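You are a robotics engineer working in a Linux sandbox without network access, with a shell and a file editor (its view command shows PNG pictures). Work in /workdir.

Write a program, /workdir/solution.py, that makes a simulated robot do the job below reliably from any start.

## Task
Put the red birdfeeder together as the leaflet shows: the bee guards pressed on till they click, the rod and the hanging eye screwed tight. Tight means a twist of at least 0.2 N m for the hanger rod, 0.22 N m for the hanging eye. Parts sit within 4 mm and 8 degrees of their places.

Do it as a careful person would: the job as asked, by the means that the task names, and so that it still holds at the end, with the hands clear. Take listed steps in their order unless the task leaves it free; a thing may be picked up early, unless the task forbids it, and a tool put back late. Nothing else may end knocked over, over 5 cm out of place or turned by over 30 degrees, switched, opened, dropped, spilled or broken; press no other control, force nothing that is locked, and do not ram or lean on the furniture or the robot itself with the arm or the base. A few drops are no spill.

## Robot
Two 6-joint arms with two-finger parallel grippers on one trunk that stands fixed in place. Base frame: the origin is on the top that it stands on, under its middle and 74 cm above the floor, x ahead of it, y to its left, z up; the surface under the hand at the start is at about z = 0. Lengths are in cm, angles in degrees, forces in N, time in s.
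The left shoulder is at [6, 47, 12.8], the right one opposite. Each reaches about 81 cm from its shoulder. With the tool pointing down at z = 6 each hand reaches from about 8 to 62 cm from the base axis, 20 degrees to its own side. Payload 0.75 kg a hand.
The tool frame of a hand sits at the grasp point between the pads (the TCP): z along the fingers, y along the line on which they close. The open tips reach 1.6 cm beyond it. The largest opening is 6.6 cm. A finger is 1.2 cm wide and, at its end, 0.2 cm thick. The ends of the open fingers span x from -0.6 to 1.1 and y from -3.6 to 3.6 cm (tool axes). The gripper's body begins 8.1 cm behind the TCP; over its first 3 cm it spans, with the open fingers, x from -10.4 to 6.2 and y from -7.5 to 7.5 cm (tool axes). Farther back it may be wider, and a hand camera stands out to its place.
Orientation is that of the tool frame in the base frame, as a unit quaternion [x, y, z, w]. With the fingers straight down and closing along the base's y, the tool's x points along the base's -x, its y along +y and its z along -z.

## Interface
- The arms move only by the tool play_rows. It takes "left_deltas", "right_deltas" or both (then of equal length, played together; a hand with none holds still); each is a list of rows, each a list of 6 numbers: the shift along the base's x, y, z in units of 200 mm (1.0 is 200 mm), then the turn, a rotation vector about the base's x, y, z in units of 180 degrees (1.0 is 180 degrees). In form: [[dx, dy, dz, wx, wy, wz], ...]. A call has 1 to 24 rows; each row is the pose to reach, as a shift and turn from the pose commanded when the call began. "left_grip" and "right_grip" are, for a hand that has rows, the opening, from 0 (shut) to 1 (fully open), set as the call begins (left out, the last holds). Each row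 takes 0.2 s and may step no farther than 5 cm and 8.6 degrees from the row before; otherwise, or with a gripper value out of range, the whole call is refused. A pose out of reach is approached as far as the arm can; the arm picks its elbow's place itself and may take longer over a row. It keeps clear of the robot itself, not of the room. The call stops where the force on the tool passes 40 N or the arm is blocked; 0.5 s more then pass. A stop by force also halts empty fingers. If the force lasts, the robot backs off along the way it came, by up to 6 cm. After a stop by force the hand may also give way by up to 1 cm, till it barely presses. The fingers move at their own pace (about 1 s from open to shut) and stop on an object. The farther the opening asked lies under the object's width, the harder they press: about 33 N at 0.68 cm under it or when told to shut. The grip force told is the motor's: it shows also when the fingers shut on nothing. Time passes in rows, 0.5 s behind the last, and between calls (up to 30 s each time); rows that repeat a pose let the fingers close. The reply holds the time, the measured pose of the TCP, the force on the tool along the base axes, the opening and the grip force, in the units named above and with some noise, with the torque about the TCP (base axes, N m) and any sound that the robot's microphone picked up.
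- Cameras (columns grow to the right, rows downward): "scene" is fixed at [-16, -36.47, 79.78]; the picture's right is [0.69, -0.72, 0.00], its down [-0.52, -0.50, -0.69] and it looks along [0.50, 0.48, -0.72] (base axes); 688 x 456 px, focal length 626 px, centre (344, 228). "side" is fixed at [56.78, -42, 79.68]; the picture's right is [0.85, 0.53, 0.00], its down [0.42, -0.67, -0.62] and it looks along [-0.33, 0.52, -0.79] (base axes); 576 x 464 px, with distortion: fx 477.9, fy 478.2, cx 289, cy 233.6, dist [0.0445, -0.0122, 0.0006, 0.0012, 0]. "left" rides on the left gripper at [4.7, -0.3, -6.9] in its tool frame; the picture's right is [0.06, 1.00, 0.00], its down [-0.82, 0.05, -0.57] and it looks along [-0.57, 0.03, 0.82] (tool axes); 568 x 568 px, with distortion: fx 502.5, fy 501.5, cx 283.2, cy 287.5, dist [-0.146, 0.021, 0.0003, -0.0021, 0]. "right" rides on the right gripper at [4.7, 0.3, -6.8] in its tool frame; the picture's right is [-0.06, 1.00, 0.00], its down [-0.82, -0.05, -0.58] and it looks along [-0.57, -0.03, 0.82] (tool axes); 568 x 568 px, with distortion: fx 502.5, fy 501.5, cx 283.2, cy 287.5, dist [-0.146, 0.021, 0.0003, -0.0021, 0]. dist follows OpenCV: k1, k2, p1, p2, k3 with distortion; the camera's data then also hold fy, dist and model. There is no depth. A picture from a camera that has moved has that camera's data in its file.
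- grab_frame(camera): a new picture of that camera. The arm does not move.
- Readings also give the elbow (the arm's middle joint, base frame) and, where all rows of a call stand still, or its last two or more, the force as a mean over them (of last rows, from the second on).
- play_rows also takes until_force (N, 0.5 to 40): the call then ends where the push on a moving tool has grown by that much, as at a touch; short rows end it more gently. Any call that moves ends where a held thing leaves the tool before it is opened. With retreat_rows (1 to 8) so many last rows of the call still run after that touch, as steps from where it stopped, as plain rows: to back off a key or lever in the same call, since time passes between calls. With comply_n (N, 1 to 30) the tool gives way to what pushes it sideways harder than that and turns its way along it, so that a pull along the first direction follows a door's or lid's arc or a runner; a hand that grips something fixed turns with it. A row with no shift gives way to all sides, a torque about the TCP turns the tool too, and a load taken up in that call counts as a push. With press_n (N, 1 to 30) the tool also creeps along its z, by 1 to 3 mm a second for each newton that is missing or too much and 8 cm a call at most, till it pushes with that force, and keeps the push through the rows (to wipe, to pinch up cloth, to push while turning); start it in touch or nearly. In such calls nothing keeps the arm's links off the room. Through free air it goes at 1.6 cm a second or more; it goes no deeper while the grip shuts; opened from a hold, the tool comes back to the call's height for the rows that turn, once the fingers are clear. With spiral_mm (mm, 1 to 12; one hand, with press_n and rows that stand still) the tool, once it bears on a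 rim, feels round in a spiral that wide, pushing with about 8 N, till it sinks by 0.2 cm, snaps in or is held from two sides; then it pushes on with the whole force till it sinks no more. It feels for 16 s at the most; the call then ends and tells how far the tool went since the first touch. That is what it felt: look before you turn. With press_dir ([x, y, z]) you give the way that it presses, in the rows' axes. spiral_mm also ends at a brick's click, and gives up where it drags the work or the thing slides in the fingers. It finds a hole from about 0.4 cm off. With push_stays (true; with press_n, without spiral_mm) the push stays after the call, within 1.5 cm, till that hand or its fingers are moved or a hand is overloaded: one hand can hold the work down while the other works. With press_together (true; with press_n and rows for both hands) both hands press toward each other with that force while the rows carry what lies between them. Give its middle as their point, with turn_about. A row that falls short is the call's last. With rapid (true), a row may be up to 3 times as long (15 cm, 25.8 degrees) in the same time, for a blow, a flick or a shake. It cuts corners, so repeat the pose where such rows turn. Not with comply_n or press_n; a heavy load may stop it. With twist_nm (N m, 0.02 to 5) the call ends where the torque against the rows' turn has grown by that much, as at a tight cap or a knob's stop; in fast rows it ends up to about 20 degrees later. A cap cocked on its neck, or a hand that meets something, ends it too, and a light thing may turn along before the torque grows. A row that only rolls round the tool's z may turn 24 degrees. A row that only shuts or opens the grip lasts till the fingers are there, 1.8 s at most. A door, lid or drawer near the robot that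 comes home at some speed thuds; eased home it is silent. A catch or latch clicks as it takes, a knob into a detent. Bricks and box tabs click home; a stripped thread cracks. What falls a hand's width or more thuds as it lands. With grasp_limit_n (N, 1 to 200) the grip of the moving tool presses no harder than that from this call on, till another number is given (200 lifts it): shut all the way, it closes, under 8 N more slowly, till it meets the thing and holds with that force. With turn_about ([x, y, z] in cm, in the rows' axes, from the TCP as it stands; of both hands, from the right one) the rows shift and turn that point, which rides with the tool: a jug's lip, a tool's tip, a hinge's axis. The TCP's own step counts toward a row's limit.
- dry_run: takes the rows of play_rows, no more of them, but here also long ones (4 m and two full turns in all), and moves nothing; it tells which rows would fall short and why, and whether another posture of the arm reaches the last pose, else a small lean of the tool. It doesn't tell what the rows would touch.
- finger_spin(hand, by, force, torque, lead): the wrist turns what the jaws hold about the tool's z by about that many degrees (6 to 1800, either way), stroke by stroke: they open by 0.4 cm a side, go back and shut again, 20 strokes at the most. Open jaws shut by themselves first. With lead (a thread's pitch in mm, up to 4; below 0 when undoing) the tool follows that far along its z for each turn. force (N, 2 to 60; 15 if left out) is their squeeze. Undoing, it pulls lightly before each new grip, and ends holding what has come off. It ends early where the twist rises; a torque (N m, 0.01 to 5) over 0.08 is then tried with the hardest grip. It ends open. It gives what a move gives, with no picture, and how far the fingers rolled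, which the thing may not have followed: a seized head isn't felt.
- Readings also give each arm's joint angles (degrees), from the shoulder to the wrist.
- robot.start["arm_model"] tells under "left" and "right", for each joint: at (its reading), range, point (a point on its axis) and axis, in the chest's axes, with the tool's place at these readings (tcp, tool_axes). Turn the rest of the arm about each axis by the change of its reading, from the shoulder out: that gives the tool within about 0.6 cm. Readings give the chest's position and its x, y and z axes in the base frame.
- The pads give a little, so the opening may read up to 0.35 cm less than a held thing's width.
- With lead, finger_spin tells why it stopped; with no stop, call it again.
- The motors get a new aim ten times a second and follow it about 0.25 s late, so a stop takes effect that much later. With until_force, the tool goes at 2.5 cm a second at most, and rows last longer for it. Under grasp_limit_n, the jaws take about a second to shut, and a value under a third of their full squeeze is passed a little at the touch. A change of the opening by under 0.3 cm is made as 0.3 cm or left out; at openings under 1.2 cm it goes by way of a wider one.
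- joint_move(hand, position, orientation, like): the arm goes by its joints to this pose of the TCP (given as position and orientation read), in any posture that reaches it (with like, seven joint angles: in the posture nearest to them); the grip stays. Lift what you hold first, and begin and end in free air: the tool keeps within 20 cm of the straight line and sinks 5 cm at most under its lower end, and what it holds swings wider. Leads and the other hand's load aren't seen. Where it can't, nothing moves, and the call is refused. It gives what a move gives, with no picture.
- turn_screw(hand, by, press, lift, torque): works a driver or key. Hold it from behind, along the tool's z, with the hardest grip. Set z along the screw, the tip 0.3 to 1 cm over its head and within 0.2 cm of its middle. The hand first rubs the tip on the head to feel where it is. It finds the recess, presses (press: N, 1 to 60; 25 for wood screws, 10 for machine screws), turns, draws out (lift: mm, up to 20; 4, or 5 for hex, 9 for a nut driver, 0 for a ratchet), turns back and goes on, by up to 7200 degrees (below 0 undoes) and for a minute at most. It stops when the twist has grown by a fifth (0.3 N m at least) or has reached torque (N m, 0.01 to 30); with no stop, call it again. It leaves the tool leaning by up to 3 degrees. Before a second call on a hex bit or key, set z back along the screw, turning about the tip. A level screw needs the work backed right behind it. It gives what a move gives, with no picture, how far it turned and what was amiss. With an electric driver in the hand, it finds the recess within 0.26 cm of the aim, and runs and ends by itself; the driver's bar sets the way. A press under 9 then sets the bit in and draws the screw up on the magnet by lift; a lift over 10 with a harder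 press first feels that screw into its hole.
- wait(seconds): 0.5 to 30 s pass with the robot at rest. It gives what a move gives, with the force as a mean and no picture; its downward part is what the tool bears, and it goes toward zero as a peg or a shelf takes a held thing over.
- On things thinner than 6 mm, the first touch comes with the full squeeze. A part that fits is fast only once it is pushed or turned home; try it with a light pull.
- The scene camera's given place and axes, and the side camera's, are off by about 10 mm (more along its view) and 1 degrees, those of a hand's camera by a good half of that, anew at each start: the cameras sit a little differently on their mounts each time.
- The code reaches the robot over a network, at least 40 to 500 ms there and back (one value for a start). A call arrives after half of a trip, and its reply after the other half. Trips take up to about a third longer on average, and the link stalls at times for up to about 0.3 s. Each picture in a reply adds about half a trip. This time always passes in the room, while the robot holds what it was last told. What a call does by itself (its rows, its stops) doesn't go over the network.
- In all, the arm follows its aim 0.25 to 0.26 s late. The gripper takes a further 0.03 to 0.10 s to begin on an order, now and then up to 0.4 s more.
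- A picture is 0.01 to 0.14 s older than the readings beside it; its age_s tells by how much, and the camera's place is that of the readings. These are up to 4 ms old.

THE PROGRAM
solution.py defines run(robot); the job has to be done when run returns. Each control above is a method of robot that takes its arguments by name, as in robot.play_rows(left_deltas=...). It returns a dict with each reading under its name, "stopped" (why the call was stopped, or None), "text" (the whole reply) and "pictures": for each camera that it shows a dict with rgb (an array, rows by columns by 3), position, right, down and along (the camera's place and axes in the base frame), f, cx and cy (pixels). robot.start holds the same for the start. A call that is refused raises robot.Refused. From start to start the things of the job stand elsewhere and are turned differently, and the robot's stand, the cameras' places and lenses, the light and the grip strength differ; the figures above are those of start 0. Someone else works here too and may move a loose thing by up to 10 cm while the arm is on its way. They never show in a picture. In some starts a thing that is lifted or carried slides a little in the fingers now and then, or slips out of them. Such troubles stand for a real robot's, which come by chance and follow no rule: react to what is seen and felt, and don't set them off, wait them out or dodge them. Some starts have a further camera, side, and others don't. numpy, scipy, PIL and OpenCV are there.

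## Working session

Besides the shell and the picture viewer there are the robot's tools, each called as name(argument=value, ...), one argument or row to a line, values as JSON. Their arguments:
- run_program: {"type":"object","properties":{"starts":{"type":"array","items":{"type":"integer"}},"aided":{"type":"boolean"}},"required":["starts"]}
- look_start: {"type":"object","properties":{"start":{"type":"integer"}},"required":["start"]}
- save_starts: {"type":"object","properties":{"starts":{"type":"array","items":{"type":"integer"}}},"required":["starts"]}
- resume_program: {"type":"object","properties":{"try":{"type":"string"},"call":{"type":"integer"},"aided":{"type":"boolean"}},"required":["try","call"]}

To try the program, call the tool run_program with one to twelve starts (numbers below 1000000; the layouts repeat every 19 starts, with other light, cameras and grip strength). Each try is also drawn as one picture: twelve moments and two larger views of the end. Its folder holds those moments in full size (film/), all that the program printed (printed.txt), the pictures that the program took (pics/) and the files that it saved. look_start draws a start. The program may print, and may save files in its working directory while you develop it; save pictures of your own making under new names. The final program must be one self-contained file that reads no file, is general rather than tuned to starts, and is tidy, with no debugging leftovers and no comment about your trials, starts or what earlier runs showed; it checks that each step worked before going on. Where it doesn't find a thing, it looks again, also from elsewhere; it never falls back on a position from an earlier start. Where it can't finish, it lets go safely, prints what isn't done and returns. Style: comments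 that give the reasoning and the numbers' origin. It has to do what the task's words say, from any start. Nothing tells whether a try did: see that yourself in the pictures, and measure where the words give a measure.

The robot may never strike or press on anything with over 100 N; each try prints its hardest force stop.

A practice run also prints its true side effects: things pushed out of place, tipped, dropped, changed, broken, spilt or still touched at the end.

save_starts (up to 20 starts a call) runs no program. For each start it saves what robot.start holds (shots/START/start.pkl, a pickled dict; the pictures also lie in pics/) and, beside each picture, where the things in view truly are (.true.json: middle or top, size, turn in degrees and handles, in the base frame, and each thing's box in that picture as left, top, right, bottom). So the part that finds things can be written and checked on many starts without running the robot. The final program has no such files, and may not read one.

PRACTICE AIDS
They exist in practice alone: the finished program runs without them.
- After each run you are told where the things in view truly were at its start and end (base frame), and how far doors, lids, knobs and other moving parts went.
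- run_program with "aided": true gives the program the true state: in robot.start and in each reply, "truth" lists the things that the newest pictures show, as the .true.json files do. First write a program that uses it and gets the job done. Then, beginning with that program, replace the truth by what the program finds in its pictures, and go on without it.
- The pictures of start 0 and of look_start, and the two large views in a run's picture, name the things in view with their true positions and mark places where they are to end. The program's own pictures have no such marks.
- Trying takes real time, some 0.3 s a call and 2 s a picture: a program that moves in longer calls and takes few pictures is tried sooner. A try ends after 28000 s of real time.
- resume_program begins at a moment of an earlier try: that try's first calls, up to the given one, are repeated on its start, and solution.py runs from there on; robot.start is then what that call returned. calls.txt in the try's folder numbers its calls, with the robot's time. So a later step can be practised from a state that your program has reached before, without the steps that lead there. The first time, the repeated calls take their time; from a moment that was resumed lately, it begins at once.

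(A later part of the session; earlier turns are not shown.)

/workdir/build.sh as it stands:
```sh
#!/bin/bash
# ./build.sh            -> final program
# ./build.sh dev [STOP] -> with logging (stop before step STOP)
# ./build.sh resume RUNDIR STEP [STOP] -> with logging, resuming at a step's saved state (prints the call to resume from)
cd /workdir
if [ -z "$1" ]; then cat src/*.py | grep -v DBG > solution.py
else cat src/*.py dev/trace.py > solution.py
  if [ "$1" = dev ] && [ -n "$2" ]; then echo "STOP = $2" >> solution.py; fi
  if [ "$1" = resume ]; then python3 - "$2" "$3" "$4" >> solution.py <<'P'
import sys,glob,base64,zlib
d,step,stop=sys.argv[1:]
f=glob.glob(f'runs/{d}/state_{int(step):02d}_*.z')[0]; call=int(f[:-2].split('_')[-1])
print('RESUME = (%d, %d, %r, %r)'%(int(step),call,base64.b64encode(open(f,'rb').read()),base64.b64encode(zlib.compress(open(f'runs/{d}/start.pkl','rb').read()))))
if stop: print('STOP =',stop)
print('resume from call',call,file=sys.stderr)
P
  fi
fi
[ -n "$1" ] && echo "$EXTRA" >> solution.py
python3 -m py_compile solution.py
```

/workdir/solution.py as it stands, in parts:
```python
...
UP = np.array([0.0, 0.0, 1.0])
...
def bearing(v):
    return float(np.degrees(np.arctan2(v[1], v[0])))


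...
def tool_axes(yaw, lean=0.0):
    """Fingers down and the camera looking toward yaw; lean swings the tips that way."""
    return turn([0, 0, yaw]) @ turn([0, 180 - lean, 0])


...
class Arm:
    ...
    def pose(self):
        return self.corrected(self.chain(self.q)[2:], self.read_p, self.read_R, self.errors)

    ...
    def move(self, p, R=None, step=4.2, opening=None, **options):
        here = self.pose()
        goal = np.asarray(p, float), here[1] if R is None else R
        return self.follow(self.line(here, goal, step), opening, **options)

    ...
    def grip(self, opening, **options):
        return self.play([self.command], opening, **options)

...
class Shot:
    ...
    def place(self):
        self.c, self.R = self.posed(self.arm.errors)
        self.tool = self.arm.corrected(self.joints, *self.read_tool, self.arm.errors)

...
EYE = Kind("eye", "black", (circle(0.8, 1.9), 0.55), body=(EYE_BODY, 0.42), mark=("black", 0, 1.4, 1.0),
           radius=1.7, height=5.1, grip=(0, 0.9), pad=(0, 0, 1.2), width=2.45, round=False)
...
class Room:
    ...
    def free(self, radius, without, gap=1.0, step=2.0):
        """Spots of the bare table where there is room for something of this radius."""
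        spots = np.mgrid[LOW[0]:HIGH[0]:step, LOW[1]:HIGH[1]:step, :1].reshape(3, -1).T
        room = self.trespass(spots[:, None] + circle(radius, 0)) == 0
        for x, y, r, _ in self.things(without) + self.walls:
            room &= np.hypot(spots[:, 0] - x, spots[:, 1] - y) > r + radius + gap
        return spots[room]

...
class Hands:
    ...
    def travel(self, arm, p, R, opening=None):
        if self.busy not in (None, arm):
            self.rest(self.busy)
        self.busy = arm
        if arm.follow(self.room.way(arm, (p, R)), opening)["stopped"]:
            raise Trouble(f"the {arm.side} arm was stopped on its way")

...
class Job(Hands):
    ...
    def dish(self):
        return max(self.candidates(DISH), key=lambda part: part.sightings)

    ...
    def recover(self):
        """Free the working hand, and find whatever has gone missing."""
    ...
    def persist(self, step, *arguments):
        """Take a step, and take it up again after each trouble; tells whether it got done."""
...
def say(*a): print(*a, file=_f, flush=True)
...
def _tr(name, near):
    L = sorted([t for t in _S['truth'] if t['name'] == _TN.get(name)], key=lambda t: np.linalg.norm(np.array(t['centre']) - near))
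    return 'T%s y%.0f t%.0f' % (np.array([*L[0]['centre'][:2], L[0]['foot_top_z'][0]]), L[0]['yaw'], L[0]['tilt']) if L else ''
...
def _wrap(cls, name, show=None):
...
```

```bash
cd /workdir; cat src/80_job.py
```

```text
# -------------------------------------------------------------------- the job

@dataclass
class Seat:
    """How a kind of part goes onto the feeder. The heights were measured with the fingers."""
    target: Kind            # what it is put over
    foot: float             # the height of the part's foot once it is on
    home: float = None      # and once it is screwed home
    lean: tuple = (-24, 24)         # how far the hand may lean
    sight: tuple = (-0.25, 0, 1)    # a line of sight past the held part, in the tool frame

    @property
    def top(self):
        return self.target.height


# Leaning back, the camera could not see past the cover. Leaning by over 16 degrees, it sees a peg
# so slantwise that 2 mm of doubt in height are more than a flower's or guard's bore forgives.
SEATS = {COVER: Seat(POST, 2.6, lean=(0, 8), sight=(-1.66, 0, 1)),
         FLOWER: Seat(PEG, 3.8, lean=(-16, 16)),
         GUARD: Seat(PEG, 4.7, lean=(-16, 16)),
         ROD: Seat(STUD, 6.1, 5.5, lean=(0, 0), sight=(-0.21, 0, 1)),
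         MOAT: Seat(ROD_TOP, 12.7, sight=(-0.24, 0.35, 1)),
         EYE: Seat(ROD_TIP, 15.6, 15.3, lean=(0, 0))}
SEATS[KNURL] = SEATS[ROD]
# An upright hand reaches over the rod's top up to 52 cm from its shoulder; the feeder may yet slide.
WORK_REACH = 50.5
# The reading of the twist holds 0.06 N m of the wrist's own friction and 0.02 N m of noise.
# This leaves about 0.29 N m in the thread, a third more than the eye needs.
TIGHT = 0.35
TIP = np.array([0.3, 0, 1.6])       # the middle of the shut fingertips, in the tool frame
UPRIGHT = AXES[LEANS == 0][0]


class Job(Hands):
    def __init__(self, robot):
        super().__init__(robot)
        self.pegs = None        # their places, and how many parts each one bears, while that is sure
        self.first_peg = 0.0    # its bearing, by which the pegs keep their order while the cover turns a little
        self.pressed = np.zeros(5)      # how well each one's guard has been pressed

    @property
    def dish(self):
        return max(self.candidates(DISH), key=lambda part: part.sightings)

    @property
    def main(self):
        """The arm that does the screwing."""
        return self.nearest(self.dish.place)

    @property
    def clicks(self):
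        return sum(arm.clicks for arm in self.arms)

    def inspect(self, arm):
        """Look at the feeder from above, while it has no rod: where it is, and what is on it."""
        dish = self.dish
        shot = self.regard(arm, dish.place + 5 * UP, 22)
        covered = COVER.shows(shot, dish.place + SEATS[COVER].foot * UP) > 0.8
        middle = (STUD if covered else POST).measure(shot, dish.place, 1.5)
        if not middle:
            dish.sightings = 0
            raise Trouble("the feeder isn't where it was")
        dish.place = middle.place
        self.loose[COVER.name] = int(not covered)
        if not covered:
            return
        # The five pegs stand 5 cm from the middle. Each has a dark dot on top, unless a guard hides it.
        # Glare makes the red cover as pale as a flower, but only a flower has an edge.
        round_about = dish.place + circle(5.0, 0, 360)
        pale = shot.rgb[..., 2] / (shot.rgb[..., 0] + 0.1) * ramp(shot.rgb[..., 0], 0.35, 0.5)

        def around(image, r, z):
            return shot.read(shot.project(round_about[:, None] + circle(r, z, 16)), image)

        flower = np.median(around(pale, 1.25, 4.9) - around(pale, 2.05, 4.9), 1)
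        guard = around(shot.tint("yellow"), 0.4, 6.4).mean(1)
        dot = (around(shot.tint("dim"), 0.07, PEG.height) - around(shot.tint("dim"), 0.27, PEG.height)).mean(1)
        best = (flower + guard + 2 * dot).reshape(5, 72).sum(0).argmax()
        self.first_peg += wrap(best - self.first_peg, 72)
        pegs = (round(self.first_peg) + 72 * np.arange(5)) % 360
        parts = np.where(guard[pegs] > 0.25, 2, flower[pegs] > 0.25)
        DBG.append(('pegs', flower[pegs], guard[pegs], dot[pegs]))
        if (dot[pegs][parts == 0] > 0.08).sum() < (parts == 0).sum() - 2:
            raise Trouble("the cover's pegs aren't to be seen")
        self.pegs = round_about[pegs], parts
        self.loose[FLOWER.name], self.loose[GUARD.name] = (parts < 1).sum(), (parts < 2).sum()

    def lookout(self, arm, kind, place, R, held):
        """Where the TCP has to be for the camera to see a place of the feeder past the held part."""
        seat = SEATS[kind]
        sight, camera = R @ seat.sight, R @ arm.camera[0]
        z = self.room.top + 1.2 - held[..., 2:] + camera[..., 2:]
        return place + seat.top * UP + sight * (z - seat.top) / sight[..., 2:] - camera

    def fits(self, arm, kind, places, without):
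        """The cost of setting a part on the feeder, by place, lean and yaw."""
        shape, places, without = hand(kind.opening, kind), places[:, None, None], [self.dish, *without]
        seated = places + SEATS[kind].foot * UP + grasp(kind, AXES)
        poses = [seated, seated + hover(kind, AXES), self.lookout(arm, kind, places, AXES, -grasp(kind, AXES))]
        cost = np.max([self.room.cost(arm, p, AXES, shape, without) for p in poses], 0)
        cost[:, (LEANS < SEATS[kind].lean[0]) | (LEANS > SEATS[kind].lean[1])] = np.inf
        return cost

    def routes(self, kind, places, part):
        """The arms that may set a part on the places, what that costs them, and what it costs from other spots."""
        arms = [self.main] if kind in (ROD, EYE) else self.arms
        fits = np.array([self.fits(arm, kind, places, [part]) for arm in arms])
        setting = fits.min((1, 3))[:, None, :, None]

        def onward(spots):
            cost = (np.array([self.room.holds(arm, kind, spots, [part]) for arm in arms]) + setting).min((0, 2))
            return np.minimum(cost, np.roll(cost, len(YAWS) // 2, 1)) if not kind.round else cost.min(1)[:, None] + 0 * YAWS

        return arms, fits, onward

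    def upright(self, kind, places):
        """The known parts of a kind, once those that lie otherwise have been stood up."""
        for _ in range(4):
            parts = self.candidates(kind)
            fallen = [part for part in parts if part.kind.rights]
            if not fallen:
                return parts
            self.turn_up(fallen[0], self.routes(kind, places, fallen[0])[2])
        raise Trouble(f"the {kind.name} doesn't stay upright")

    def fetch(self, kind, places):
        """Pick up a part with an arm that can set it on one of the places; gives the arm, place and axes.

        Where no arm can do both with ease, the part is first moved to a spot that suits.
        """
        parts, moved = self.upright(kind, places), False
        while True:
            plans = []
            for part in parts:
                arms, fits, onward = self.routes(kind, places, part)
                cost = np.array([self.room.grips(arm, part) for arm in arms]) + fits.min((1, 3))[..., None]
                # Far parts go first, while the pegs that their arm can reach are still free.
                rank = min(cost.min(), 99) if cost.min() > 4 else -apart(part.place, self.main.shoulder)
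                plans.append((rank, part, cost, fits, onward))
            _, part, cost, fits, onward = min(plans, key=lambda plan: plan[0])
            if moved or cost.min() <= 4 or not self.carry(part, onward, cost.min() + 1):
                break
            parts, moved = [part], True
        if not np.isfinite(cost.min()):
            raise Trouble(f"no arm gets the {kind.name} to its place")
        a, lean, yaw = least(cost)
        place, second = least(fits[a, :, lean])
        self.pick(arms[a], part, AXES[lean, yaw])
        return arms[a], places[place], AXES[lean, second]

    def sight(self, arm, place, R):
        """Look past the held part at where it is to go; gives the top of that."""
        kind, seat = arm.load.kind, SEATS[arm.load.kind]
        self.travel(arm, self.lookout(arm, kind, place, R, R @ arm.held), R)
        shot = arm.look()
        yaw = arm.load.yaw + bearing(-R[:, 0]) - bearing(-arm.upright[:, 0])
        held = kind.measure(shot, arm.spot(arm.held), 0.5, yaw, held=True)
        if not held or apart(held.place, arm.spot(arm.held)) > 0.15:
            raise Trouble(f"the {kind.name} has moved in the fingers")
        target = seat.target.measure(shot, place, 0.6 if seat.target is PEG else 0.9)
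        if not target:
            self.dish.sightings = 0
            raise Trouble(f"the {seat.target.name} isn't where it was")
        # The flat view past the cover can only confirm the place.
        return at_height(place if kind is COVER else target.place, seat.top)

    def insert(self, arm, target, R):
        """Lower the held part over the target; tells whether it went down to its seat."""
        def lower(z):
            # A part that catches stays up, where the soft arm presses it with 9 N for each cm too far.
            # It is then worked in, except for a wide flower, which would only tip between the fingers.
            if arm.sink(arm.held, z - 0.2) > 0.55 and arm.load.kind is not FLOWER:
                arm.wiggle(target, arm.held)
            return abs(arm.spot(arm.held)[2] - z) < 0.4

        seat = SEATS[arm.load.kind]
        arm.approach(target, arm.held, R, 0.1)
        if seat.top - seat.foot > 1:
            lower(seat.top - 0.75)
            if arm.spot(arm.held)[2] > seat.top - 0.4:
                return False
        if seat.top - seat.foot > 2:        # too long a way for the shoulder's arc
            arm.move(at_height(target, seat.foot + 0.3) - R @ arm.held, R, step=0.5, until_force=10)
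        return lower(seat.foot)

    def mount(self, kind, places):
        """Set a part on one of the places; gives the arm, which still holds it."""
        arm, place, R = self.fetch(kind, places)
        self.pegs = None
        for _ in range(3):
            target = self.sight(arm, place, R)
            if self.insert(arm, target, R):
                self.loose[kind.name] -= 1
                self.room.top = max(self.room.top, SEATS[kind].foot + kind.height)
                if SEATS[kind].target is not PEG:
                    self.dish.place = at_height(target, 0)
                return arm
            arm.sink(arm.held, SEATS[kind].top + 1.2)
        raise Trouble(f"the {kind.name} doesn't go on")

    def return_to(self, arm, kind):
        """Take the open hand down to a part that already sits on its thread."""
        R = AXES[least(self.fits(arm, kind, self.dish.place[None], [])[0])]
        foot = self.dish.place + SEATS[kind].foot * UP
        self.travel(arm, foot + grasp(kind, R) + hover(kind, R), R, 6.6)
        seen = kind.measure(arm.look(), foot, 2.0)
        if not seen:
            self.dish.sightings = 0
            raise Trouble(f"the {kind.name} isn't where it was")
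        self.dish.place = at_height(seen.place, 0)
        R = R if kind.round else turn([0, 0, wrap(seen.yaw - bearing(-R[:, 0]), 180)]) @ R
        arm.approach(seen.place + kind.grip[1] * UP, kind.pad, R, 0.3, kind.opening)

    def regrip(self, arm, kind, foot):
        """Find the part on its thread between the open fingers, and close them squarely on it."""
        yaw = bearing(-arm.pose()[1][:, 0])
        seen = kind.measure(arm.look(), at_height(self.dish.place, foot), 0.8, yaw, held=True)
        if not seen:
            raise Trouble(f"the {kind.name} isn't between the fingers")
        self.dish.place = at_height(seen.place, 0)
        target, R = seen.place + kind.grip[1] * UP, tool_axes(yaw if kind.round else seen.yaw)
        if apart(target, arm.spot(kind.pad)) > 0.15 or np.linalg.norm(turn_of(R @ arm.pose()[1].T)[:2]) > 1.2:
            arm.approach(target, kind.pad, R, 0.1)
        if abs(arm.spot(kind.pad)[2] - target[2]) > 0.15:
            arm.sink(kind.pad, target[2])
        arm.grip(0)
        if abs(arm.width - kind.width) > 0.35:
            raise Trouble(f"the fingers didn't close on the {kind.name} as they should")

    def tighten(self, arm):
        """Turn on in small steps and read the twist at rest; tells whether it gets tight in this stroke.

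        Only the table's friction holds the feeder, with 0.02 N m for each N of push. That spares the
        thread; where the feeder turns along too early, the push is raised.
        """
        for push in (17, 21, 25):
            arm.bear(-push * UP)
            twists = []
            while len(twists) < 7 and arm.spin_left() > 5:
                arm.spin(5, step=2.5)
                twists.append(arm.torque[2])
                if twists[-1] > TIGHT + 0.03 or sum(twists[-2:]) > 2 * TIGHT:
                    return True
            if max(twists, default=0) < 0.12:
                break
        return False

    def screw(self, arm, kind):
        """Screw a part tight that sits on its thread: quick strokes run it down till the twist rises."""
        seat, turned = SEATS[kind], 0.0
        period = 10 if kind.round else 180      # the eye's ring has to pass between the fingers
        arm.load = None
        arm.grip(kind.opening)
        for _ in range(20):
            arm.spin(-((330 - arm.spin_left()) // period * period))
            self.regrip(arm, kind, max(seat.foot - turned / 3600, seat.home))        # the pitch is 1 mm
            stroke = arm.spin_left()
            arm.bear(-12 * UP)
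            snug = arm.spin(stroke, twist_nm=0.15)["stopped"] or arm.torque[2] > 0.17
            tight = snug and self.tighten(arm)
            turned += stroke - arm.spin_left()
            self.dish.place = at_height(arm.spot(kind.pad), 0)      # a feeder that turns along also drifts
            arm.ease()
            arm.grip(kind.opening)
            if tight:
                arm.move(arm.pose()[0] + hover(kind, arm.pose()[1]), step=2.0)
                return
        raise Trouble(f"the {kind.name} doesn't get tight")

    # The steps. Each starts from what is seen, so that it can be taken up again after any trouble.

    def place_dish(self):
        """Leave the dish where it is, unless no arm could work over the top of its rod there."""
        dish = self.dish
        if apart(dish.place, self.main.shoulder) > WORK_REACH:
            handy = self.nearest(self.candidates(COVER)[0].place)

            def onward(spots):
                far = [np.linalg.norm((spots - arm.shoulder)[:, :2], axis=1) for arm in self.arms]
                cost = np.min([np.where(f < WORK_REACH - 1, 3.0 * (arm is not handy), np.inf) for f, arm in zip(far, self.arms)], 0)
                return (cost + 0.5 * np.linalg.norm(spots - dish.place, axis=1))[:, None] + 0 * YAWS

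            if not self.carry(dish, onward, 20):
                raise Trouble("there is no room for the dish within reach")
        self.inspect(self.main)

    def fit_cover(self):
        if self.loose[COVER.name]:
            self.release(self.mount(COVER, self.dish.place[None]))
        self.inspect(self.main)
        if self.loose[COVER.name]:
            raise Trouble("the cover isn't on the dish")

    def fit_on_peg(self, kind, left):
        """Add flowers or guards till only so many are left."""
        under = [FLOWER, GUARD].index(kind)
        if kind is GUARD:       # in case a flower has come off again
            self.fit_on_peg(FLOWER, 0)
        if not self.pegs:
            self.inspect(self.main)
        if self.loose[kind.name] > left:
            places, parts = self.pegs
            if under not in parts:
                raise Trouble(f"no peg is ready for a {kind.name}")
            clicks, arm = self.clicks, self.mount(kind, places[parts == under])
            if self.clicks > clicks:        # a guard that goes easily may snap home as it is set on
                self.pressed[np.linalg.norm(places - arm.spot(arm.held), axis=1).argmin()] += 3
            self.release(arm)
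            self.inspect(arm if apart(arm.shoulder, self.dish.place) < 60 else self.main)
        if self.loose[kind.name] > left:
            raise Trouble(f"the {kind.name} isn't on its peg")

    def press_guard(self, nth):
        """Press the next guard with the shut fingertips till it clicks; between the pads it would slide first."""
        self.fit_on_peg(GUARD, 0)
        if self.clicks >= nth or self.pressed.min() > 3:
            return
        peg = self.pressed.argmin()
        foot = self.pegs[0][peg] + SEATS[GUARD].foot * UP
        p = foot + (GUARD.height + 3.5) * UP - UPRIGHT @ TIP
        a, yaw = least([self.room.cost(arm, p, UPRIGHT, hand(0)) + 0.5 * (arm is not self.busy) for arm in self.arms])
        arm, R = self.arms[a], UPRIGHT[yaw]
        self.travel(arm, p[yaw], R, 0)
        guard = GUARD.measure(arm.look(), foot, 1.2)
        if not guard:
            raise Trouble("the bee guard isn't on its peg")
        top = guard.place + GUARD.height * UP
        arm.approach(top, TIP, R, 0.12)
        arm.sink(TIP, top[2] - 0.2)
        # The push leans inward, since the pegs stand near the dish's tipping edge.
        way = unit(0.12 * unit(at_height(self.dish.place - top, 0)) - UP)
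        # A call is stopped once 40 N are passed, so a guard that has held out gets larger steps.
        for force in range(15, 60, 4 if self.pressed[peg] == 0 else 10):
            stopped = arm.push(force * way, rows=1)["stopped"]
            # The click takes 0.1 cm: tips that sink more have slid off.
            if self.clicks >= nth or stopped or arm.spot(TIP)[2] < top[2] - 0.5:
                break
        arm.ease()
        arm.sink(TIP, top[2] + 1)
        # One that has clicked gets its turn again only when the others won't: the feeder may have been turned.
        # Once all have borne 40 N after that, they are home, and a click has gone unheard.
        self.pressed[peg] += 3 if self.clicks >= nth else 1
        if self.clicks < nth and self.pressed.min() <= 3:
            raise Trouble("the bee guard didn't click")

    def screw_on(self, kind, handle):
        if self.loose[kind.name]:
            self.mount(kind, self.dish.place[None])
        else:
            self.return_to(self.main, handle)
        self.screw(self.busy, handle)

    def fit_moat(self):
        self.room.top = ROD_TOP.height
        if self.loose[MOAT.name]:
            arm = self.mount(MOAT, self.dish.place[None])
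            self.release(arm)
            self.loose[MOAT.name] = int(MOAT.shows(arm.look(), self.dish.place + SEATS[MOAT].foot * UP) < 0.5)
        if self.loose[MOAT.name]:
            raise Trouble("the moat isn't on the rod")

    def recover(self):
        """Free the working hand, and find whatever has gone missing."""
        arm, self.pegs = self.busy, None
        if arm:
            arm.ease()
            if arm.load:
                arm.grip(0)
            if arm.load and arm.width < 0.4:
                arm.load.place, arm.load.sightings = at_height(arm.spot(arm.held), 0), 0
                self.room.parts.append(arm.load)
                arm.load = None
            if not arm.load:
                arm.grip(min(arm.width + 2.2, 6.6))
            p, R = arm.pose()
            arm.move(arm.within_reach(p + 1.5 * UP, R))
            arm.reckon()
            if arm.load:
                self.put_aside(arm)
        for part in [part for part in self.room.parts if not part.sightings]:
            self.search(part.kind, part.place)

    def persist(self, step, *arguments):
        """Take a step, and take it up again after each trouble; tells whether it got done."""
        for attempt in range(8):
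            try:
                if attempt:
                    self.recover()
                step(*arguments)
                return True
            except (Trouble, self.arms[0].robot.Refused) as trouble:
                print(f"Trouble: {trouble}.")
        return False

    def finish(self):
        if self.busy:
            self.rest(self.busy)


def run(robot):
    job = Job(robot)
    steps = [("looking the table over", job.survey), ("the dish", job.place_dish), ("the cover", job.fit_cover),
             *[(f"{kind.name} {5 - left}", job.fit_on_peg, kind, left) for kind in (FLOWER, GUARD) for left in range(4, -1, -1)],
             *[(f"pressing bee guard {n}", job.press_guard, n) for n in range(1, 6)],
             ("the rod", job.screw_on, ROD, KNURL), ("the moat", job.fit_moat), ("the eye", job.screw_on, EYE, EYE)]
    while steps and job.persist(*steps[0][1:]):
        steps.pop(0)
    if steps:
        print("Not done:", ", ".join(step[0] for step in steps))
        job.persist(job.recover)
    else:
        print("The feeder is put together.")
    job.persist(job.finish)
```

```bash
cd /workdir; cat dev/trace.py; cat dev/x2.py; cat dev/x2sum.sh dev/sum.sh dev/sh2.sh; cat dev/mock.py
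```

```text
# ===== development only: logging and resuming =====
import pickle as _pk, sys as _sys, io as _io, zlib as _z, base64 as _b64, traceback as _tb, time as _time
np.set_printoptions(precision=2, suppress=True, linewidth=250)
_f = open('log.txt', 'w'); _S = dict(call=0, clock=0, truth=[], all={}); _SHOTS = []; RESUME = None
_J = open('joints.pkl', 'wb'); SKIP = (); LIMIT = 1e9
def say(*a): print(*a, file=_f, flush=True)
_print = print
def print(*a, **k):
    if 'file' in k: return _print(*a, **k)
    say('PRINT', _S['call'], *a); _S['troubles'] = _S.get('troubles', 0) + 1
TROUBLES = 99
class _Enough(Exception): pass
class _Proxy:
    def __init__(s, r): s.r = r; s.start = r.start; s.Refused = r.Refused
    def __getattr__(s, n):
        def f(**k):
            _S['call'] += 1
            if _S['clock'] > LIMIT or _S.get('troubles', 0) > TROUBLES: raise _Enough()
            try: o = getattr(s.r, n)(**k)
            except s.Refused as e: say('   REFUSED', n, str(e)[:200]); raise
            _S['clock'] = o.get('clock', _S['clock'])
            if o.get('truth'): _S['truth'] = o['truth']
            return o
        return f
def _extra(o): return [l[:170] for l in o['text'].split('\n') if l.strip() and not l.startswith(('left_', 'right_', 'chest', 'clock', 'left joints', 'right joints'))]
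_TN = {'dish': 'nectar dish', 'cover': 'feeder cover', 'flower': 'feeder flower', 'bee guard': 'bee guard', 'rod': 'hanger rod', 'moat': 'ant moat', 'eye': 'hanging eye'}
def _tr(name, near):
    L = sorted([t for t in _S['truth'] if t['name'] == _TN.get(name)], key=lambda t: np.linalg.norm(np.array(t['centre']) - near))
    return 'T%s y%.0f t%.0f' % (np.array([*L[0]['centre'][:2], L[0]['foot_top_z'][0]]), L[0]['yaw'], L[0]['tilt']) if L else ''
def _who(n=2):
    fr = _sys._getframe(n); names = []
    while fr and len(names) < 2:
        if fr.f_code.co_name not in ('go', 'follow', 'move', 'g', 'f') and not fr.f_code.co_name.startswith('_'): names.append(fr.f_code.co_name)
        fr = fr.f_back
    return '<'.join(names)
_play0 = Arm.play
def _play(self, rows, opening=None, **k):
    c0, q0, t0 = self.command.copy(), self.q.copy(), _S['clock']
    o = _play0(self, rows, opening, **k); p, R = self.pose()
    _pk.dump(dict(call=_S['call'], side=self.side, who=_who(), c0=c0, q0=q0, rows=np.array(rows), c1=self.command.copy(), q1=self.q.copy(), rp=self.read_p, rR=self.read_R, F=self.force, T=self.torque, t0=t0, t1=_S['clock'], stopped=o['stopped']), _J); _J.flush()
    L = ('foot %s %s' % (self.spot(self.held), _tr(self.load.kind.name, self.spot(self.held)))) if self.load else ''
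    say('  %d %.0f' % (_S['call'], _S['clock']), self.side[0], _who(), p, 'tl', np.round(R[:2, 2] * 57.3, 1), 'y%.0f' % bearing(-R[:, 0]), 'F', self.force, 'Tz%.2f' % self.torque[2], 'w%.2f' % self.width, L, k or '', *_extra(o))
    return o
Arm.play = _play
_look0 = Arm.look
def _look(self):
    s = _look0(self); s.call = _S['call']
    _SHOTS.append(dict(call=_S['call'], tag=_who(), side=self.side, q=self.q.copy(), errors=self.errors.copy(), width=self.width, truth=_S['truth'],
                       load=self.load and (self.load.kind.name, self.load.yaw, self.held, self.upright)))
    _pk.dump(_SHOTS, open('shots.pkl', 'wb')); return s
Arm.look = _look
_meas0 = Kind.measure
def _meas(self, shot, guess, reach, yaw=None, held=False):
    DBG.clear(); r = _meas0(self, shot, guess, reach, yaw, held)
    if _sys._getframe(1).f_code.co_name != 'find':
        say('  MEAS', shot.call, _who(), self.name, 'held' * held, 'guess', np.array(guess), '->', None if r is None else (r.place - guess)[:2], '' if r is None or self.round else 'yaw %.0f/%.0f' % (r.yaw, yaw),
            ' '.join('%s:%s' % (d[1], ','.join('%.2f' % x for x in d[2:])) for d in DBG), _tr(self.name if self.name in _TN else 'dish', guess))
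        _SHOTS[-1].setdefault('meas', []).append((next(k for k, v in globals().items() if v is self), np.array(guess), reach, yaw, held)); _pk.dump(_SHOTS, open('shots.pkl', 'wb'))
    return r
Kind.measure = _meas
def _wrap(cls, name, show=None):
    f0 = getattr(cls, name)
    def g(self, *a, **k):
        say('>', name, _S['call'], *[x.side if isinstance(x, Arm) else x.name if isinstance(x, Kind) else '%s%s' % (x.kind.name, x.place) if isinstance(x, Part) else
                                     ('lean%.0f' % -np.degrees(np.arcsin(x[2, 0])) if x.shape == (3, 3) else x if x.shape == (3,) else '') if isinstance(x, np.ndarray) else '' for x in a])
        r = f0(self, *a, **k)
        if show: say('<', name, show(self, r))
        return r
    setattr(cls, name, g)
for _n in ('pick', 'put', 'sight', 'screw', 'return_to', 'recover', 'search'): _wrap(Job, _n)
for _n in ('insert', 'tighten'): _wrap(Job, _n, lambda s, r: r)
_wrap(Job, 'inspect', lambda s, r: (s.pegs and s.pegs[1], DBG[-1:] if s.pegs else ''))
_wrap(Job, 'survey', lambda s, r: ([a.errors for a in s.arms], [(p.kind.name, p.place[:2], p.sightings) for p in s.room.parts]))
_cal0 = calibrate
def calibrate(*a):
    r = _cal0(*a); say('CAL', r); return r
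class _P(_pk.Pickler):
    def persistent_id(s, o):
        if isinstance(o, _Proxy): return 'robot'
        if isinstance(o, Kind) or (isinstance(o, type) and o in (Arm, Room, Part, Job)): return next(k for k, v in globals().items() if v is o)
_persist0 = Job.persist
def _persist(self, step, *a):
    _S['step'] = _S.get('step', -1) + 1
    if RESUME and _S['step'] < RESUME[0]: return True
    if RESUME and _S['step'] == RESUME[0]:
        rb = self.arms[0].robot; u = _pk.Unpickler(_io.BytesIO(_z.decompress(_b64.b64decode(RESUME[2])))); u.persistent_load = lambda k: rb if k == 'robot' else globals()[k]
        vars(self).update(u.load()); _S['call'] = RESUME[1]
    if STOP is not None and _S['step'] >= STOP or _S['step'] in SKIP: return True
    b = _io.BytesIO(); _P(b).dump(vars(self)); open('state_%02d_%d.z' % (_S['step'], _S['call']), 'wb').write(_z.compress(b.getvalue()))
    if SKIP and step.__name__ == 'press_guard': self.pressed = 9.0 * (self.pegs[1] < 2)
    say('STEP', _S['step'], step.__name__, 'call', _S['call'], 'clock', _S['clock'])
    return _persist0(self, step, *a)
Job.persist = _persist
STOP = None
_run0 = run
def run(robot):
    if RESUME: robot.start.update(_pk.loads(_z.decompress(_b64.b64decode(RESUME[3]))))
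    _pk.dump({k: ({c: {x: y for x, y in p.items() if x != 'rgb'} for c, p in v.items()} if k == 'pictures' else v) for k, v in robot.start.items()}, open('start.pkl', 'wb'))
    try: _run0(_Proxy(robot))
    except _Enough: say('PRINT ENOUGH')
    except Exception: say(_tb.format_exc()); raise
    say('END', _S['call'], _S['clock'])

_KN = {v: k for k, v in list(globals().items()) if isinstance(v, Kind)}
_wrap(Job, 'turn_up', lambda s, r: [(_KN.get(p.kind), p.place[:2], round(p.yaw), p.sightings, _tr(p.kind.name, p.place)) for p in s.room.parts if p.kind.name == _S['name']])
_wrap(Job, 'search', lambda s, r: [(_KN.get(p.kind), p.place[:2], round(p.yaw), p.sightings, _tr(p.kind.name, p.place)) for p in s.room.parts if p.kind.name == _S.get('name')])
_cup0 = cupped
def cupped(shot, place):
    r = _cup0(shot, place)
    if np.linalg.norm(place - shot.c) < 19: say('CUP', shot.call, '%.3f' % r, _tr('flower', place))
    return r
def _exp(robot):
    job = Job(robot); job.persist(job.survey); N = int(abs(job.dish.place[0]) * 100) % 2
    def choose(kind):
        return max(job.known(kind), key=lambda p: min(apart(p.place, o.place) - o.kind.radius for o in job.room.parts if o is not p) - abs(apart(p.place, job.nearest(p.place).shoulder) - 40) / 3)
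    def tilted(part, kind): return lambda spots: np.min([job.room.holds(arm, kind, spots, [part], TILTED)[:, 0] for arm in job.arms], 0)
    def lay(kind, lying, back, up, twice):
        part = choose(kind); kind.rights = (lying, back, up)
        try: ok = job.carry(part, tilted(part, lying), stand=True)
        finally: kind.rights = None
        if ok and twice: job.carry(part, tilted(part, kind), stand=True)
        part.sightings = 0
    def toss(kind, z, lean):
        part = choose(kind); arm = job.nearest(part.place); cost = job.room.grips(arm, part); R = AXES[least(cost)]
        job.pick(arm, part, R); spots = job.room.free(6, []); spot = spots[np.linalg.norm(spots - [38, 15 * np.sign(arm.shoulder[1]), 0], axis=1).argmin()]
        R = tool_axes(bearing(spot - arm.shoulder), lean); job.travel(arm, spot + z * UP, R)
        arm.grip(6.6); arm.load = None; arm.grip(6.6); arm.move(arm.pose()[0] + 5 * UP); part.place = spot; part.sightings = 0; job.room.parts.append(part)
    def mend(kind):
        job.recover(); job.upright(kind, job.dish.place[None] + circle(5, 0, 5) * (kind in (FLOWER, GUARD)))
    plan = [(GUARD, lay, LYING_GUARD, .73, .86, True), (FLOWER, toss, 8, 70), (MOAT, lay, LYING_MOAT, 2.35, 1.3, True), (FLOWER, toss, 8, 70), (ROD, toss, 6, 35), (FLOWER, toss, 8, 70), (GUARD, toss, 6, 40), (FLOWER, toss, 8, 70)]
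    for kind, f, *a in plan:
        _S['name'] = kind.name; say('CASE', kind.name, f.__name__, _S['call'])
        try: f(kind, *a)
        except Trouble as t: say('TROUBLE', t)
        say('MADE', _S['call']); say('MENDED', kind.name, job.persist(mend, kind), _S['call'])
_run0 = _exp
#!/bin/bash
for d in /workdir/runs/$1_start*; do echo -n "${d##*start}: "; grep "^CASE\|^MADE\|^MENDED\|^PRINT\|^TROUBLE\|^> turn_up\|^CUP\|Error" $d/log.txt | awk '/^CASE/{printf "\n   %s", $0; next} /^MADE/{printf " made@%s", $2; next} /^MENDED/{printf " => %s", $(NF-1); next} /turn_up/{printf " turn@%s", $3; next} /^CUP/{printf " cup%s/%s", $3, $NF; next} {sub("PRINT ",""); sub("Trouble: ",""); printf " {%s}", $0}' | sed 's/CASE //' | cut -c1-${2:-260}; echo; done
#!/bin/bash
# sum.sh RUNNO : steps with clocks, and troubles
for d in /workdir/runs/$1_start*; do echo -n "${d##*start}: "; grep "STEP\|PRINT\|< insert False\|< tighten\|REFUSED\|Error\|stopped.*\(passed\|block\)" $d/log.txt | awk '/^STEP/{ if ($2==1||$2==3||$2==8||$2==13||$2>=18) printf "[%s@%s]", $2, $5; next} /insert/{printf " miss"; next} /tighten/{printf " t%s", substr($3,1,1); next} {sub("PRINT ",""); sub("Trouble: ",""); printf " {%s}", $0}' | cut -c1-${2:-700}; echo; done
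#!/bin/bash
/workdir/dev/show.sh $1 $2 $3 260 | sed 's/ tl / /; s/Tz[-0-9.]* //; s/{.*}//; s/ guess / /; s/ y[-0-9]* t\([0-9]*\) *$/ t\1/' | grep -v "${4:-XXXX}" | cut -c1-${5:-170}
# kinematic dry run of the planner on the true layouts
from lib import *
from lay import layout
import lib, time, traceback
K={'nectar dish':DISH,'feeder cover':COVER,'feeder flower':FLOWER,'bee guard':GUARD,'hanger rod':ROD,'ant moat':MOAT,'hanging eye':LYING_EYE}
class Refused(Exception): pass
def play(self,commands,opening=None,**k):
    if opening is not None: self.width=opening if opening>0 else J.want
    q0=self.command
    for q in commands:
        n=int(np.abs(q-q0).max()/4)+1
        for s in range(1,n+1): check(self,q0+(q-q0)*s/n)
        q0=q
    self.command=np.array(commands[-1]); self.q=self.command.copy(); self.read_p,self.read_R=self.chain(self.q)[:2]
    ST['rows']+=len(commands)+3
    return dict(stopped=None,text='heard: snap')
def check(arm,q):
    p,R=arm.chain(q)[:2]; sh=hand(arm.width); P=p+sh[:,:3]@R.T; r=sh[:,3]
    for t in CL:
        c=np.array(t['centre'])
        if 'leaflet' in t['name']:
            n=heading(t['yaw']+90); u=(P-c)@n+9.65; v=abs((P-c)@np.cross(UP,n))-21
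            g=np.maximum.reduce([P[:,2]/1.73-u-r,v-r,P[:,2]-26.5]).min()
        else: g=np.maximum(np.hypot(*(P-c)[:,:2].T)-min(t['size'][:2])/2-r,P[:,2]-t['size'][2]).min()
        if g<ST['gap'][0]: ST["gap"]=(round(float(g),1),t['name'],ST['step'])
    g=(np.hypot(*P[:,:2].T)-3-r).min()
    if g<ST['mast'][0]: ST["mast"]=(round(float(g),1),ST['step'])
    ST['q5']=min(ST['q5'],abs(q[4]))
Arm.play=play; Arm.reckon=lambda s:None; Arm.look=lambda s:None; Arm.bear=lambda s,f:None; Arm.push=lambda s,f,**k:(setattr(s,'clicks',s.clicks+1),dict(stopped=None))[1]; Kind.shows=lambda *a:2
lib.SLACK[:]=0; CH=Room.chart; Room.chart=lambda s,x:None
Kind.measure=lambda s,shot,g,reach,yaw=None,held=False:Part(s,np.array(g,float),yaw or 0.)
def lean_of(R): return int(round(-np.degrees(np.arcsin(R[2,0]))))
class M(Job):
    def survey(s):
        for a in s.arms: s.rest(a)
        for t in T:
            if t['name'] in K and all(apart(p.place,t['centre'])>1 for p in s.room.parts): s.room.parts.append(Part(K[t['name']],at_height(t['centre'],0),t['yaw']-90,1,2))
        s.state=np.zeros(5,int)
        if N<12: CH(s.room,[x for x in load(N+19)[1] if x.tag=='s'])
        else:
            g=np.mgrid[LOW[0]:HIGH[0]:CELL,LOW[1]:HIGH[1]:CELL,:1].transpose(1,2,3,0)[:,:,0]; s.room.bare[:]=1
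            for t in CL:
                d=g-t['centre']
                if 'leaflet' in t['name']: n=heading(t['yaw']+90); s.room.bare[(d@n>-9.65)&(abs(d@np.cross(UP,n))<21)]=0
                else: s.room.bare[np.hypot(d[...,0],d[...,1])<min(t['size'][:2])/2]=0
            CH(s.room,[])
        for k in s.kinds: assert len(s.known(k))==s.loose[k.name],k.name
    def search(s,kind,near): pass
    def inspect(s,arm):
        s.regard(arm,s.dish.place+5*UP,22); s.pegs=s.dish.place+circle(5,0,5)@turn([0,0,17*N]).T,s.state.copy()
    def pick(s,arm,part,R):
        s.want=part.kind.width; ST['step']=part.kind.name; O.append('%s%s%s'%(arm.side[0].upper(),part.kind.name[:2],'%+d'%lean_of(R) if lean_of(R) else '')); ST['n']+=1; super().pick(arm,part,R)
    def put(s,arm,spot,R,**k): O[-1]+='>(%d,%d)'%tuple(spot[:2]); super().put(arm,spot,R,**k)
    def insert(s,arm,t,R):
        if arm.load.kind in(FLOWER,GUARD): s.state[np.linalg.norm(s.dish.place+circle(5,0,5)@turn([0,0,17*N]).T-t,axis=1).argmin()]+=1
        return super().insert(arm,t,R)
    def screw(s,arm,kind):
        arm.load=None; s.want=kind.width; arm.grip(kind.opening); s.regrip(arm,kind,SEATS[kind].home); arm.spin(arm.spin_left()); arm.spin(-330); arm.spin(165); arm.grip(kind.opening); arm.move(arm.pose()[0] + hover(kind, arm.pose()[1]))
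    def persist(s,step,*a):
        try: step(*a); return True
        except Trouble as e: O.append('TROUBLE '+str(e)); traceback.print_exc(limit=-3) if len(sys.argv)==2 else 0; return False
def mk(robot):
    global J; J=M(robot); return J
lib.Job=mk
for N in [int(a) for a in sys.argv[1:]] or range(19):
    T=layout(N); CL=[t for t in T if t['name'] not in K]; O=[]; ST=dict(gap=(99,),mast=(99,),step='',rows=0,n=0,q5=99)
    if not any('leaflet' in t['name'] for t in CL): ST['noleaf']=1
    t0=time.time(); lib.print=lambda *a:None
    try: lib.run(types.SimpleNamespace(start=pickle.load(open(f'/workdir/shots/{N}/start.pkl','rb')),Refused=Refused))
    except AssertionError as e: O.append('missing %s'%e)
    print(N,ST['n'],ST['gap'],ST['mast'],'q5 %d'%ST['q5'],ST['rows'],'%.0fs'%(time.time()-t0),*O,flush=True)
```

```bash
cd /workdir; cd dev; OMP_NUM_THREADS=1 timeout 550 python3 mock.py 0 2 5 6 7 9 10 2>&1 | cut -c1-260
```

```text
0 19 (1.4, 'birdfeeder leaflet', 'flower') (6.8, 'bee guard') q5 42 2265 37s Lco Lfl+16 Lfl Rfl+16>(32,2) Lfl Rfl>(28,0) Lfl Rfl+8>(32,2) Lfl Lbe+16 Lbe+16 Lbe Lbe Rbe>(28,0) Lbe Lro Lmo Ley-32>(38,6) Ley
2 18 (1.8, 'birdfeeder leaflet', 'bee guard') (4.1, 'flower') q5 36 2110 24s Lco Lfl+8 Lfl+8 Lfl Lfl Rfl+24>(32,2) Lfl Lbe+16 Lbe+8 Lbe Lbe Rbe>(22,-2) Lbe Lro Lmo Ley>(40,30) Ley-32>(40,30) Ley
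5 17 (1.4, 'juicing bowl', 'eye') (0.8, 'eye') q5 28 2081 19s Lco Rfl+16 Lfl+16 Lfl+8 Lfl Lfl Rbe+16 Lbe+8 Lbe Lbe Rbe>(28,0) Lbe Lro Lmo Rey>(34,-20) Rey-32>(24,-2) Ley
6 18 (1.2, 'foam sieve', 'flower') (2.2, 'bee guard') q5 23 2332 14s Ldi+8>(35,7) Lco Rfl Rfl+16 Rfl+16 Lfl+16 Rfl>(22,-2) Lfl Rbe+8 Rbe+16 Rbe+16 Lbe+8 Lbe Lro Lmo Rey+24>(40,-26) Rey-32>(24,-4) Ley
7 15 (2.9, 'juicing bowl', 'bee guard') (2.9, 'flower') q5 20 1992 6s Lco Rfl Rfl Rfl+16 Rfl-16 Lfl+8 Rbe Rbe+8 Rbe+16 Rbe-16 Lbe Lro Lmo Rey-32>(18,-4) Ley
9 16 (1.3, 'birdfeeder leaflet', 'flower') (1.5, 'eye') q5 30 2137 10s Lco Rfl+16 Rfl+8 Lfl Lfl Lfl Rbe+8 Rbe+8 Rbe+16 Lbe+16 Lbe Lro Lmo Rey>(10,-16) Rey-32>(12,-4) Ley
10 16 (1.2, 'birdfeeder leaflet', 'bee guard') (1.6, 'flower') q5 27 2106 11s Lco Rfl Rfl+16 Lfl Lfl Lfl Rbe+8 Rbe+16 Rbe+16 Lbe+16 Lbe Lro Lmo Rey>(32,-18) Rey-32>(24,-4) Ley
```

```bash
cd /workdir; cat > dev/x3.py <<'E'

_KN = {v: k for k, v in list(globals().items()) if isinstance(v, Kind)}
_wrap(Job, 'turn_up', lambda s, r: [(_KN.get(p.kind), p.place[:2], round(p.yaw), p.sightings, _tr(p.kind.name, p.place)) for p in s.room.parts if p.kind.name == _S['name']])
_wrap(Job, 'search', lambda s, r: [(_KN.get(p.kind), p.place[:2], round(p.yaw), p.sightings, _tr(p.kind.name, p.place)) for p in s.room.parts if p.kind.name == _S.get('name')])
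def _exp(robot):
    job = Job(robot); job.persist(job.survey); _S['name'] = 'eye'; job.persist(job.place_dish)
    def fetch():
        if job.busy and job.busy.load: job.recover()
        job.fetch(EYE, job.dish.place[None])
    def toss(z, lean, roll):
        arm = job.busy; part = arm.load
        spots = job.room.free(6, []); spot = spots[np.linalg.norm(spots - [36, 5 * np.sign(arm.shoulder[1]), 0], axis=1).argmin()]
        R = tool_axes(bearing(spot - arm.shoulder) + roll, lean); job.travel(arm, spot + z * UP, R)
        arm.grip(6.6); arm.load = None; arm.grip(6.6); arm.move(arm.pose()[0] + 5 * UP); part.place = spot; part.sightings = 0; job.room.parts.append(part)
    say('CASE', 'eye', 'first', _S['call']); ok = job.persist(fetch); say('MENDED', 'eye', ok, _S['call'])
    for a in ((9, 50, 0), (12, 30, 40), (10, 60, -30)):
        if not ok: break
        say('CASE', 'eye', 'toss', _S['call'])
        try: toss(*a)
        except Trouble as t: say('TROUBLE', t)
        say('MADE', _S['call']); job.persist(job.recover); ok = job.persist(fetch); say('MENDED', 'eye', ok, _S['call'])
_run0 = _exp
E
EXTRA="LIMIT=900; TROUBLES=10" ./build.sh dev; cat dev/x3.py >> solution.py; python3 -m py_compile solution.py
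```

```text
(no output)
```

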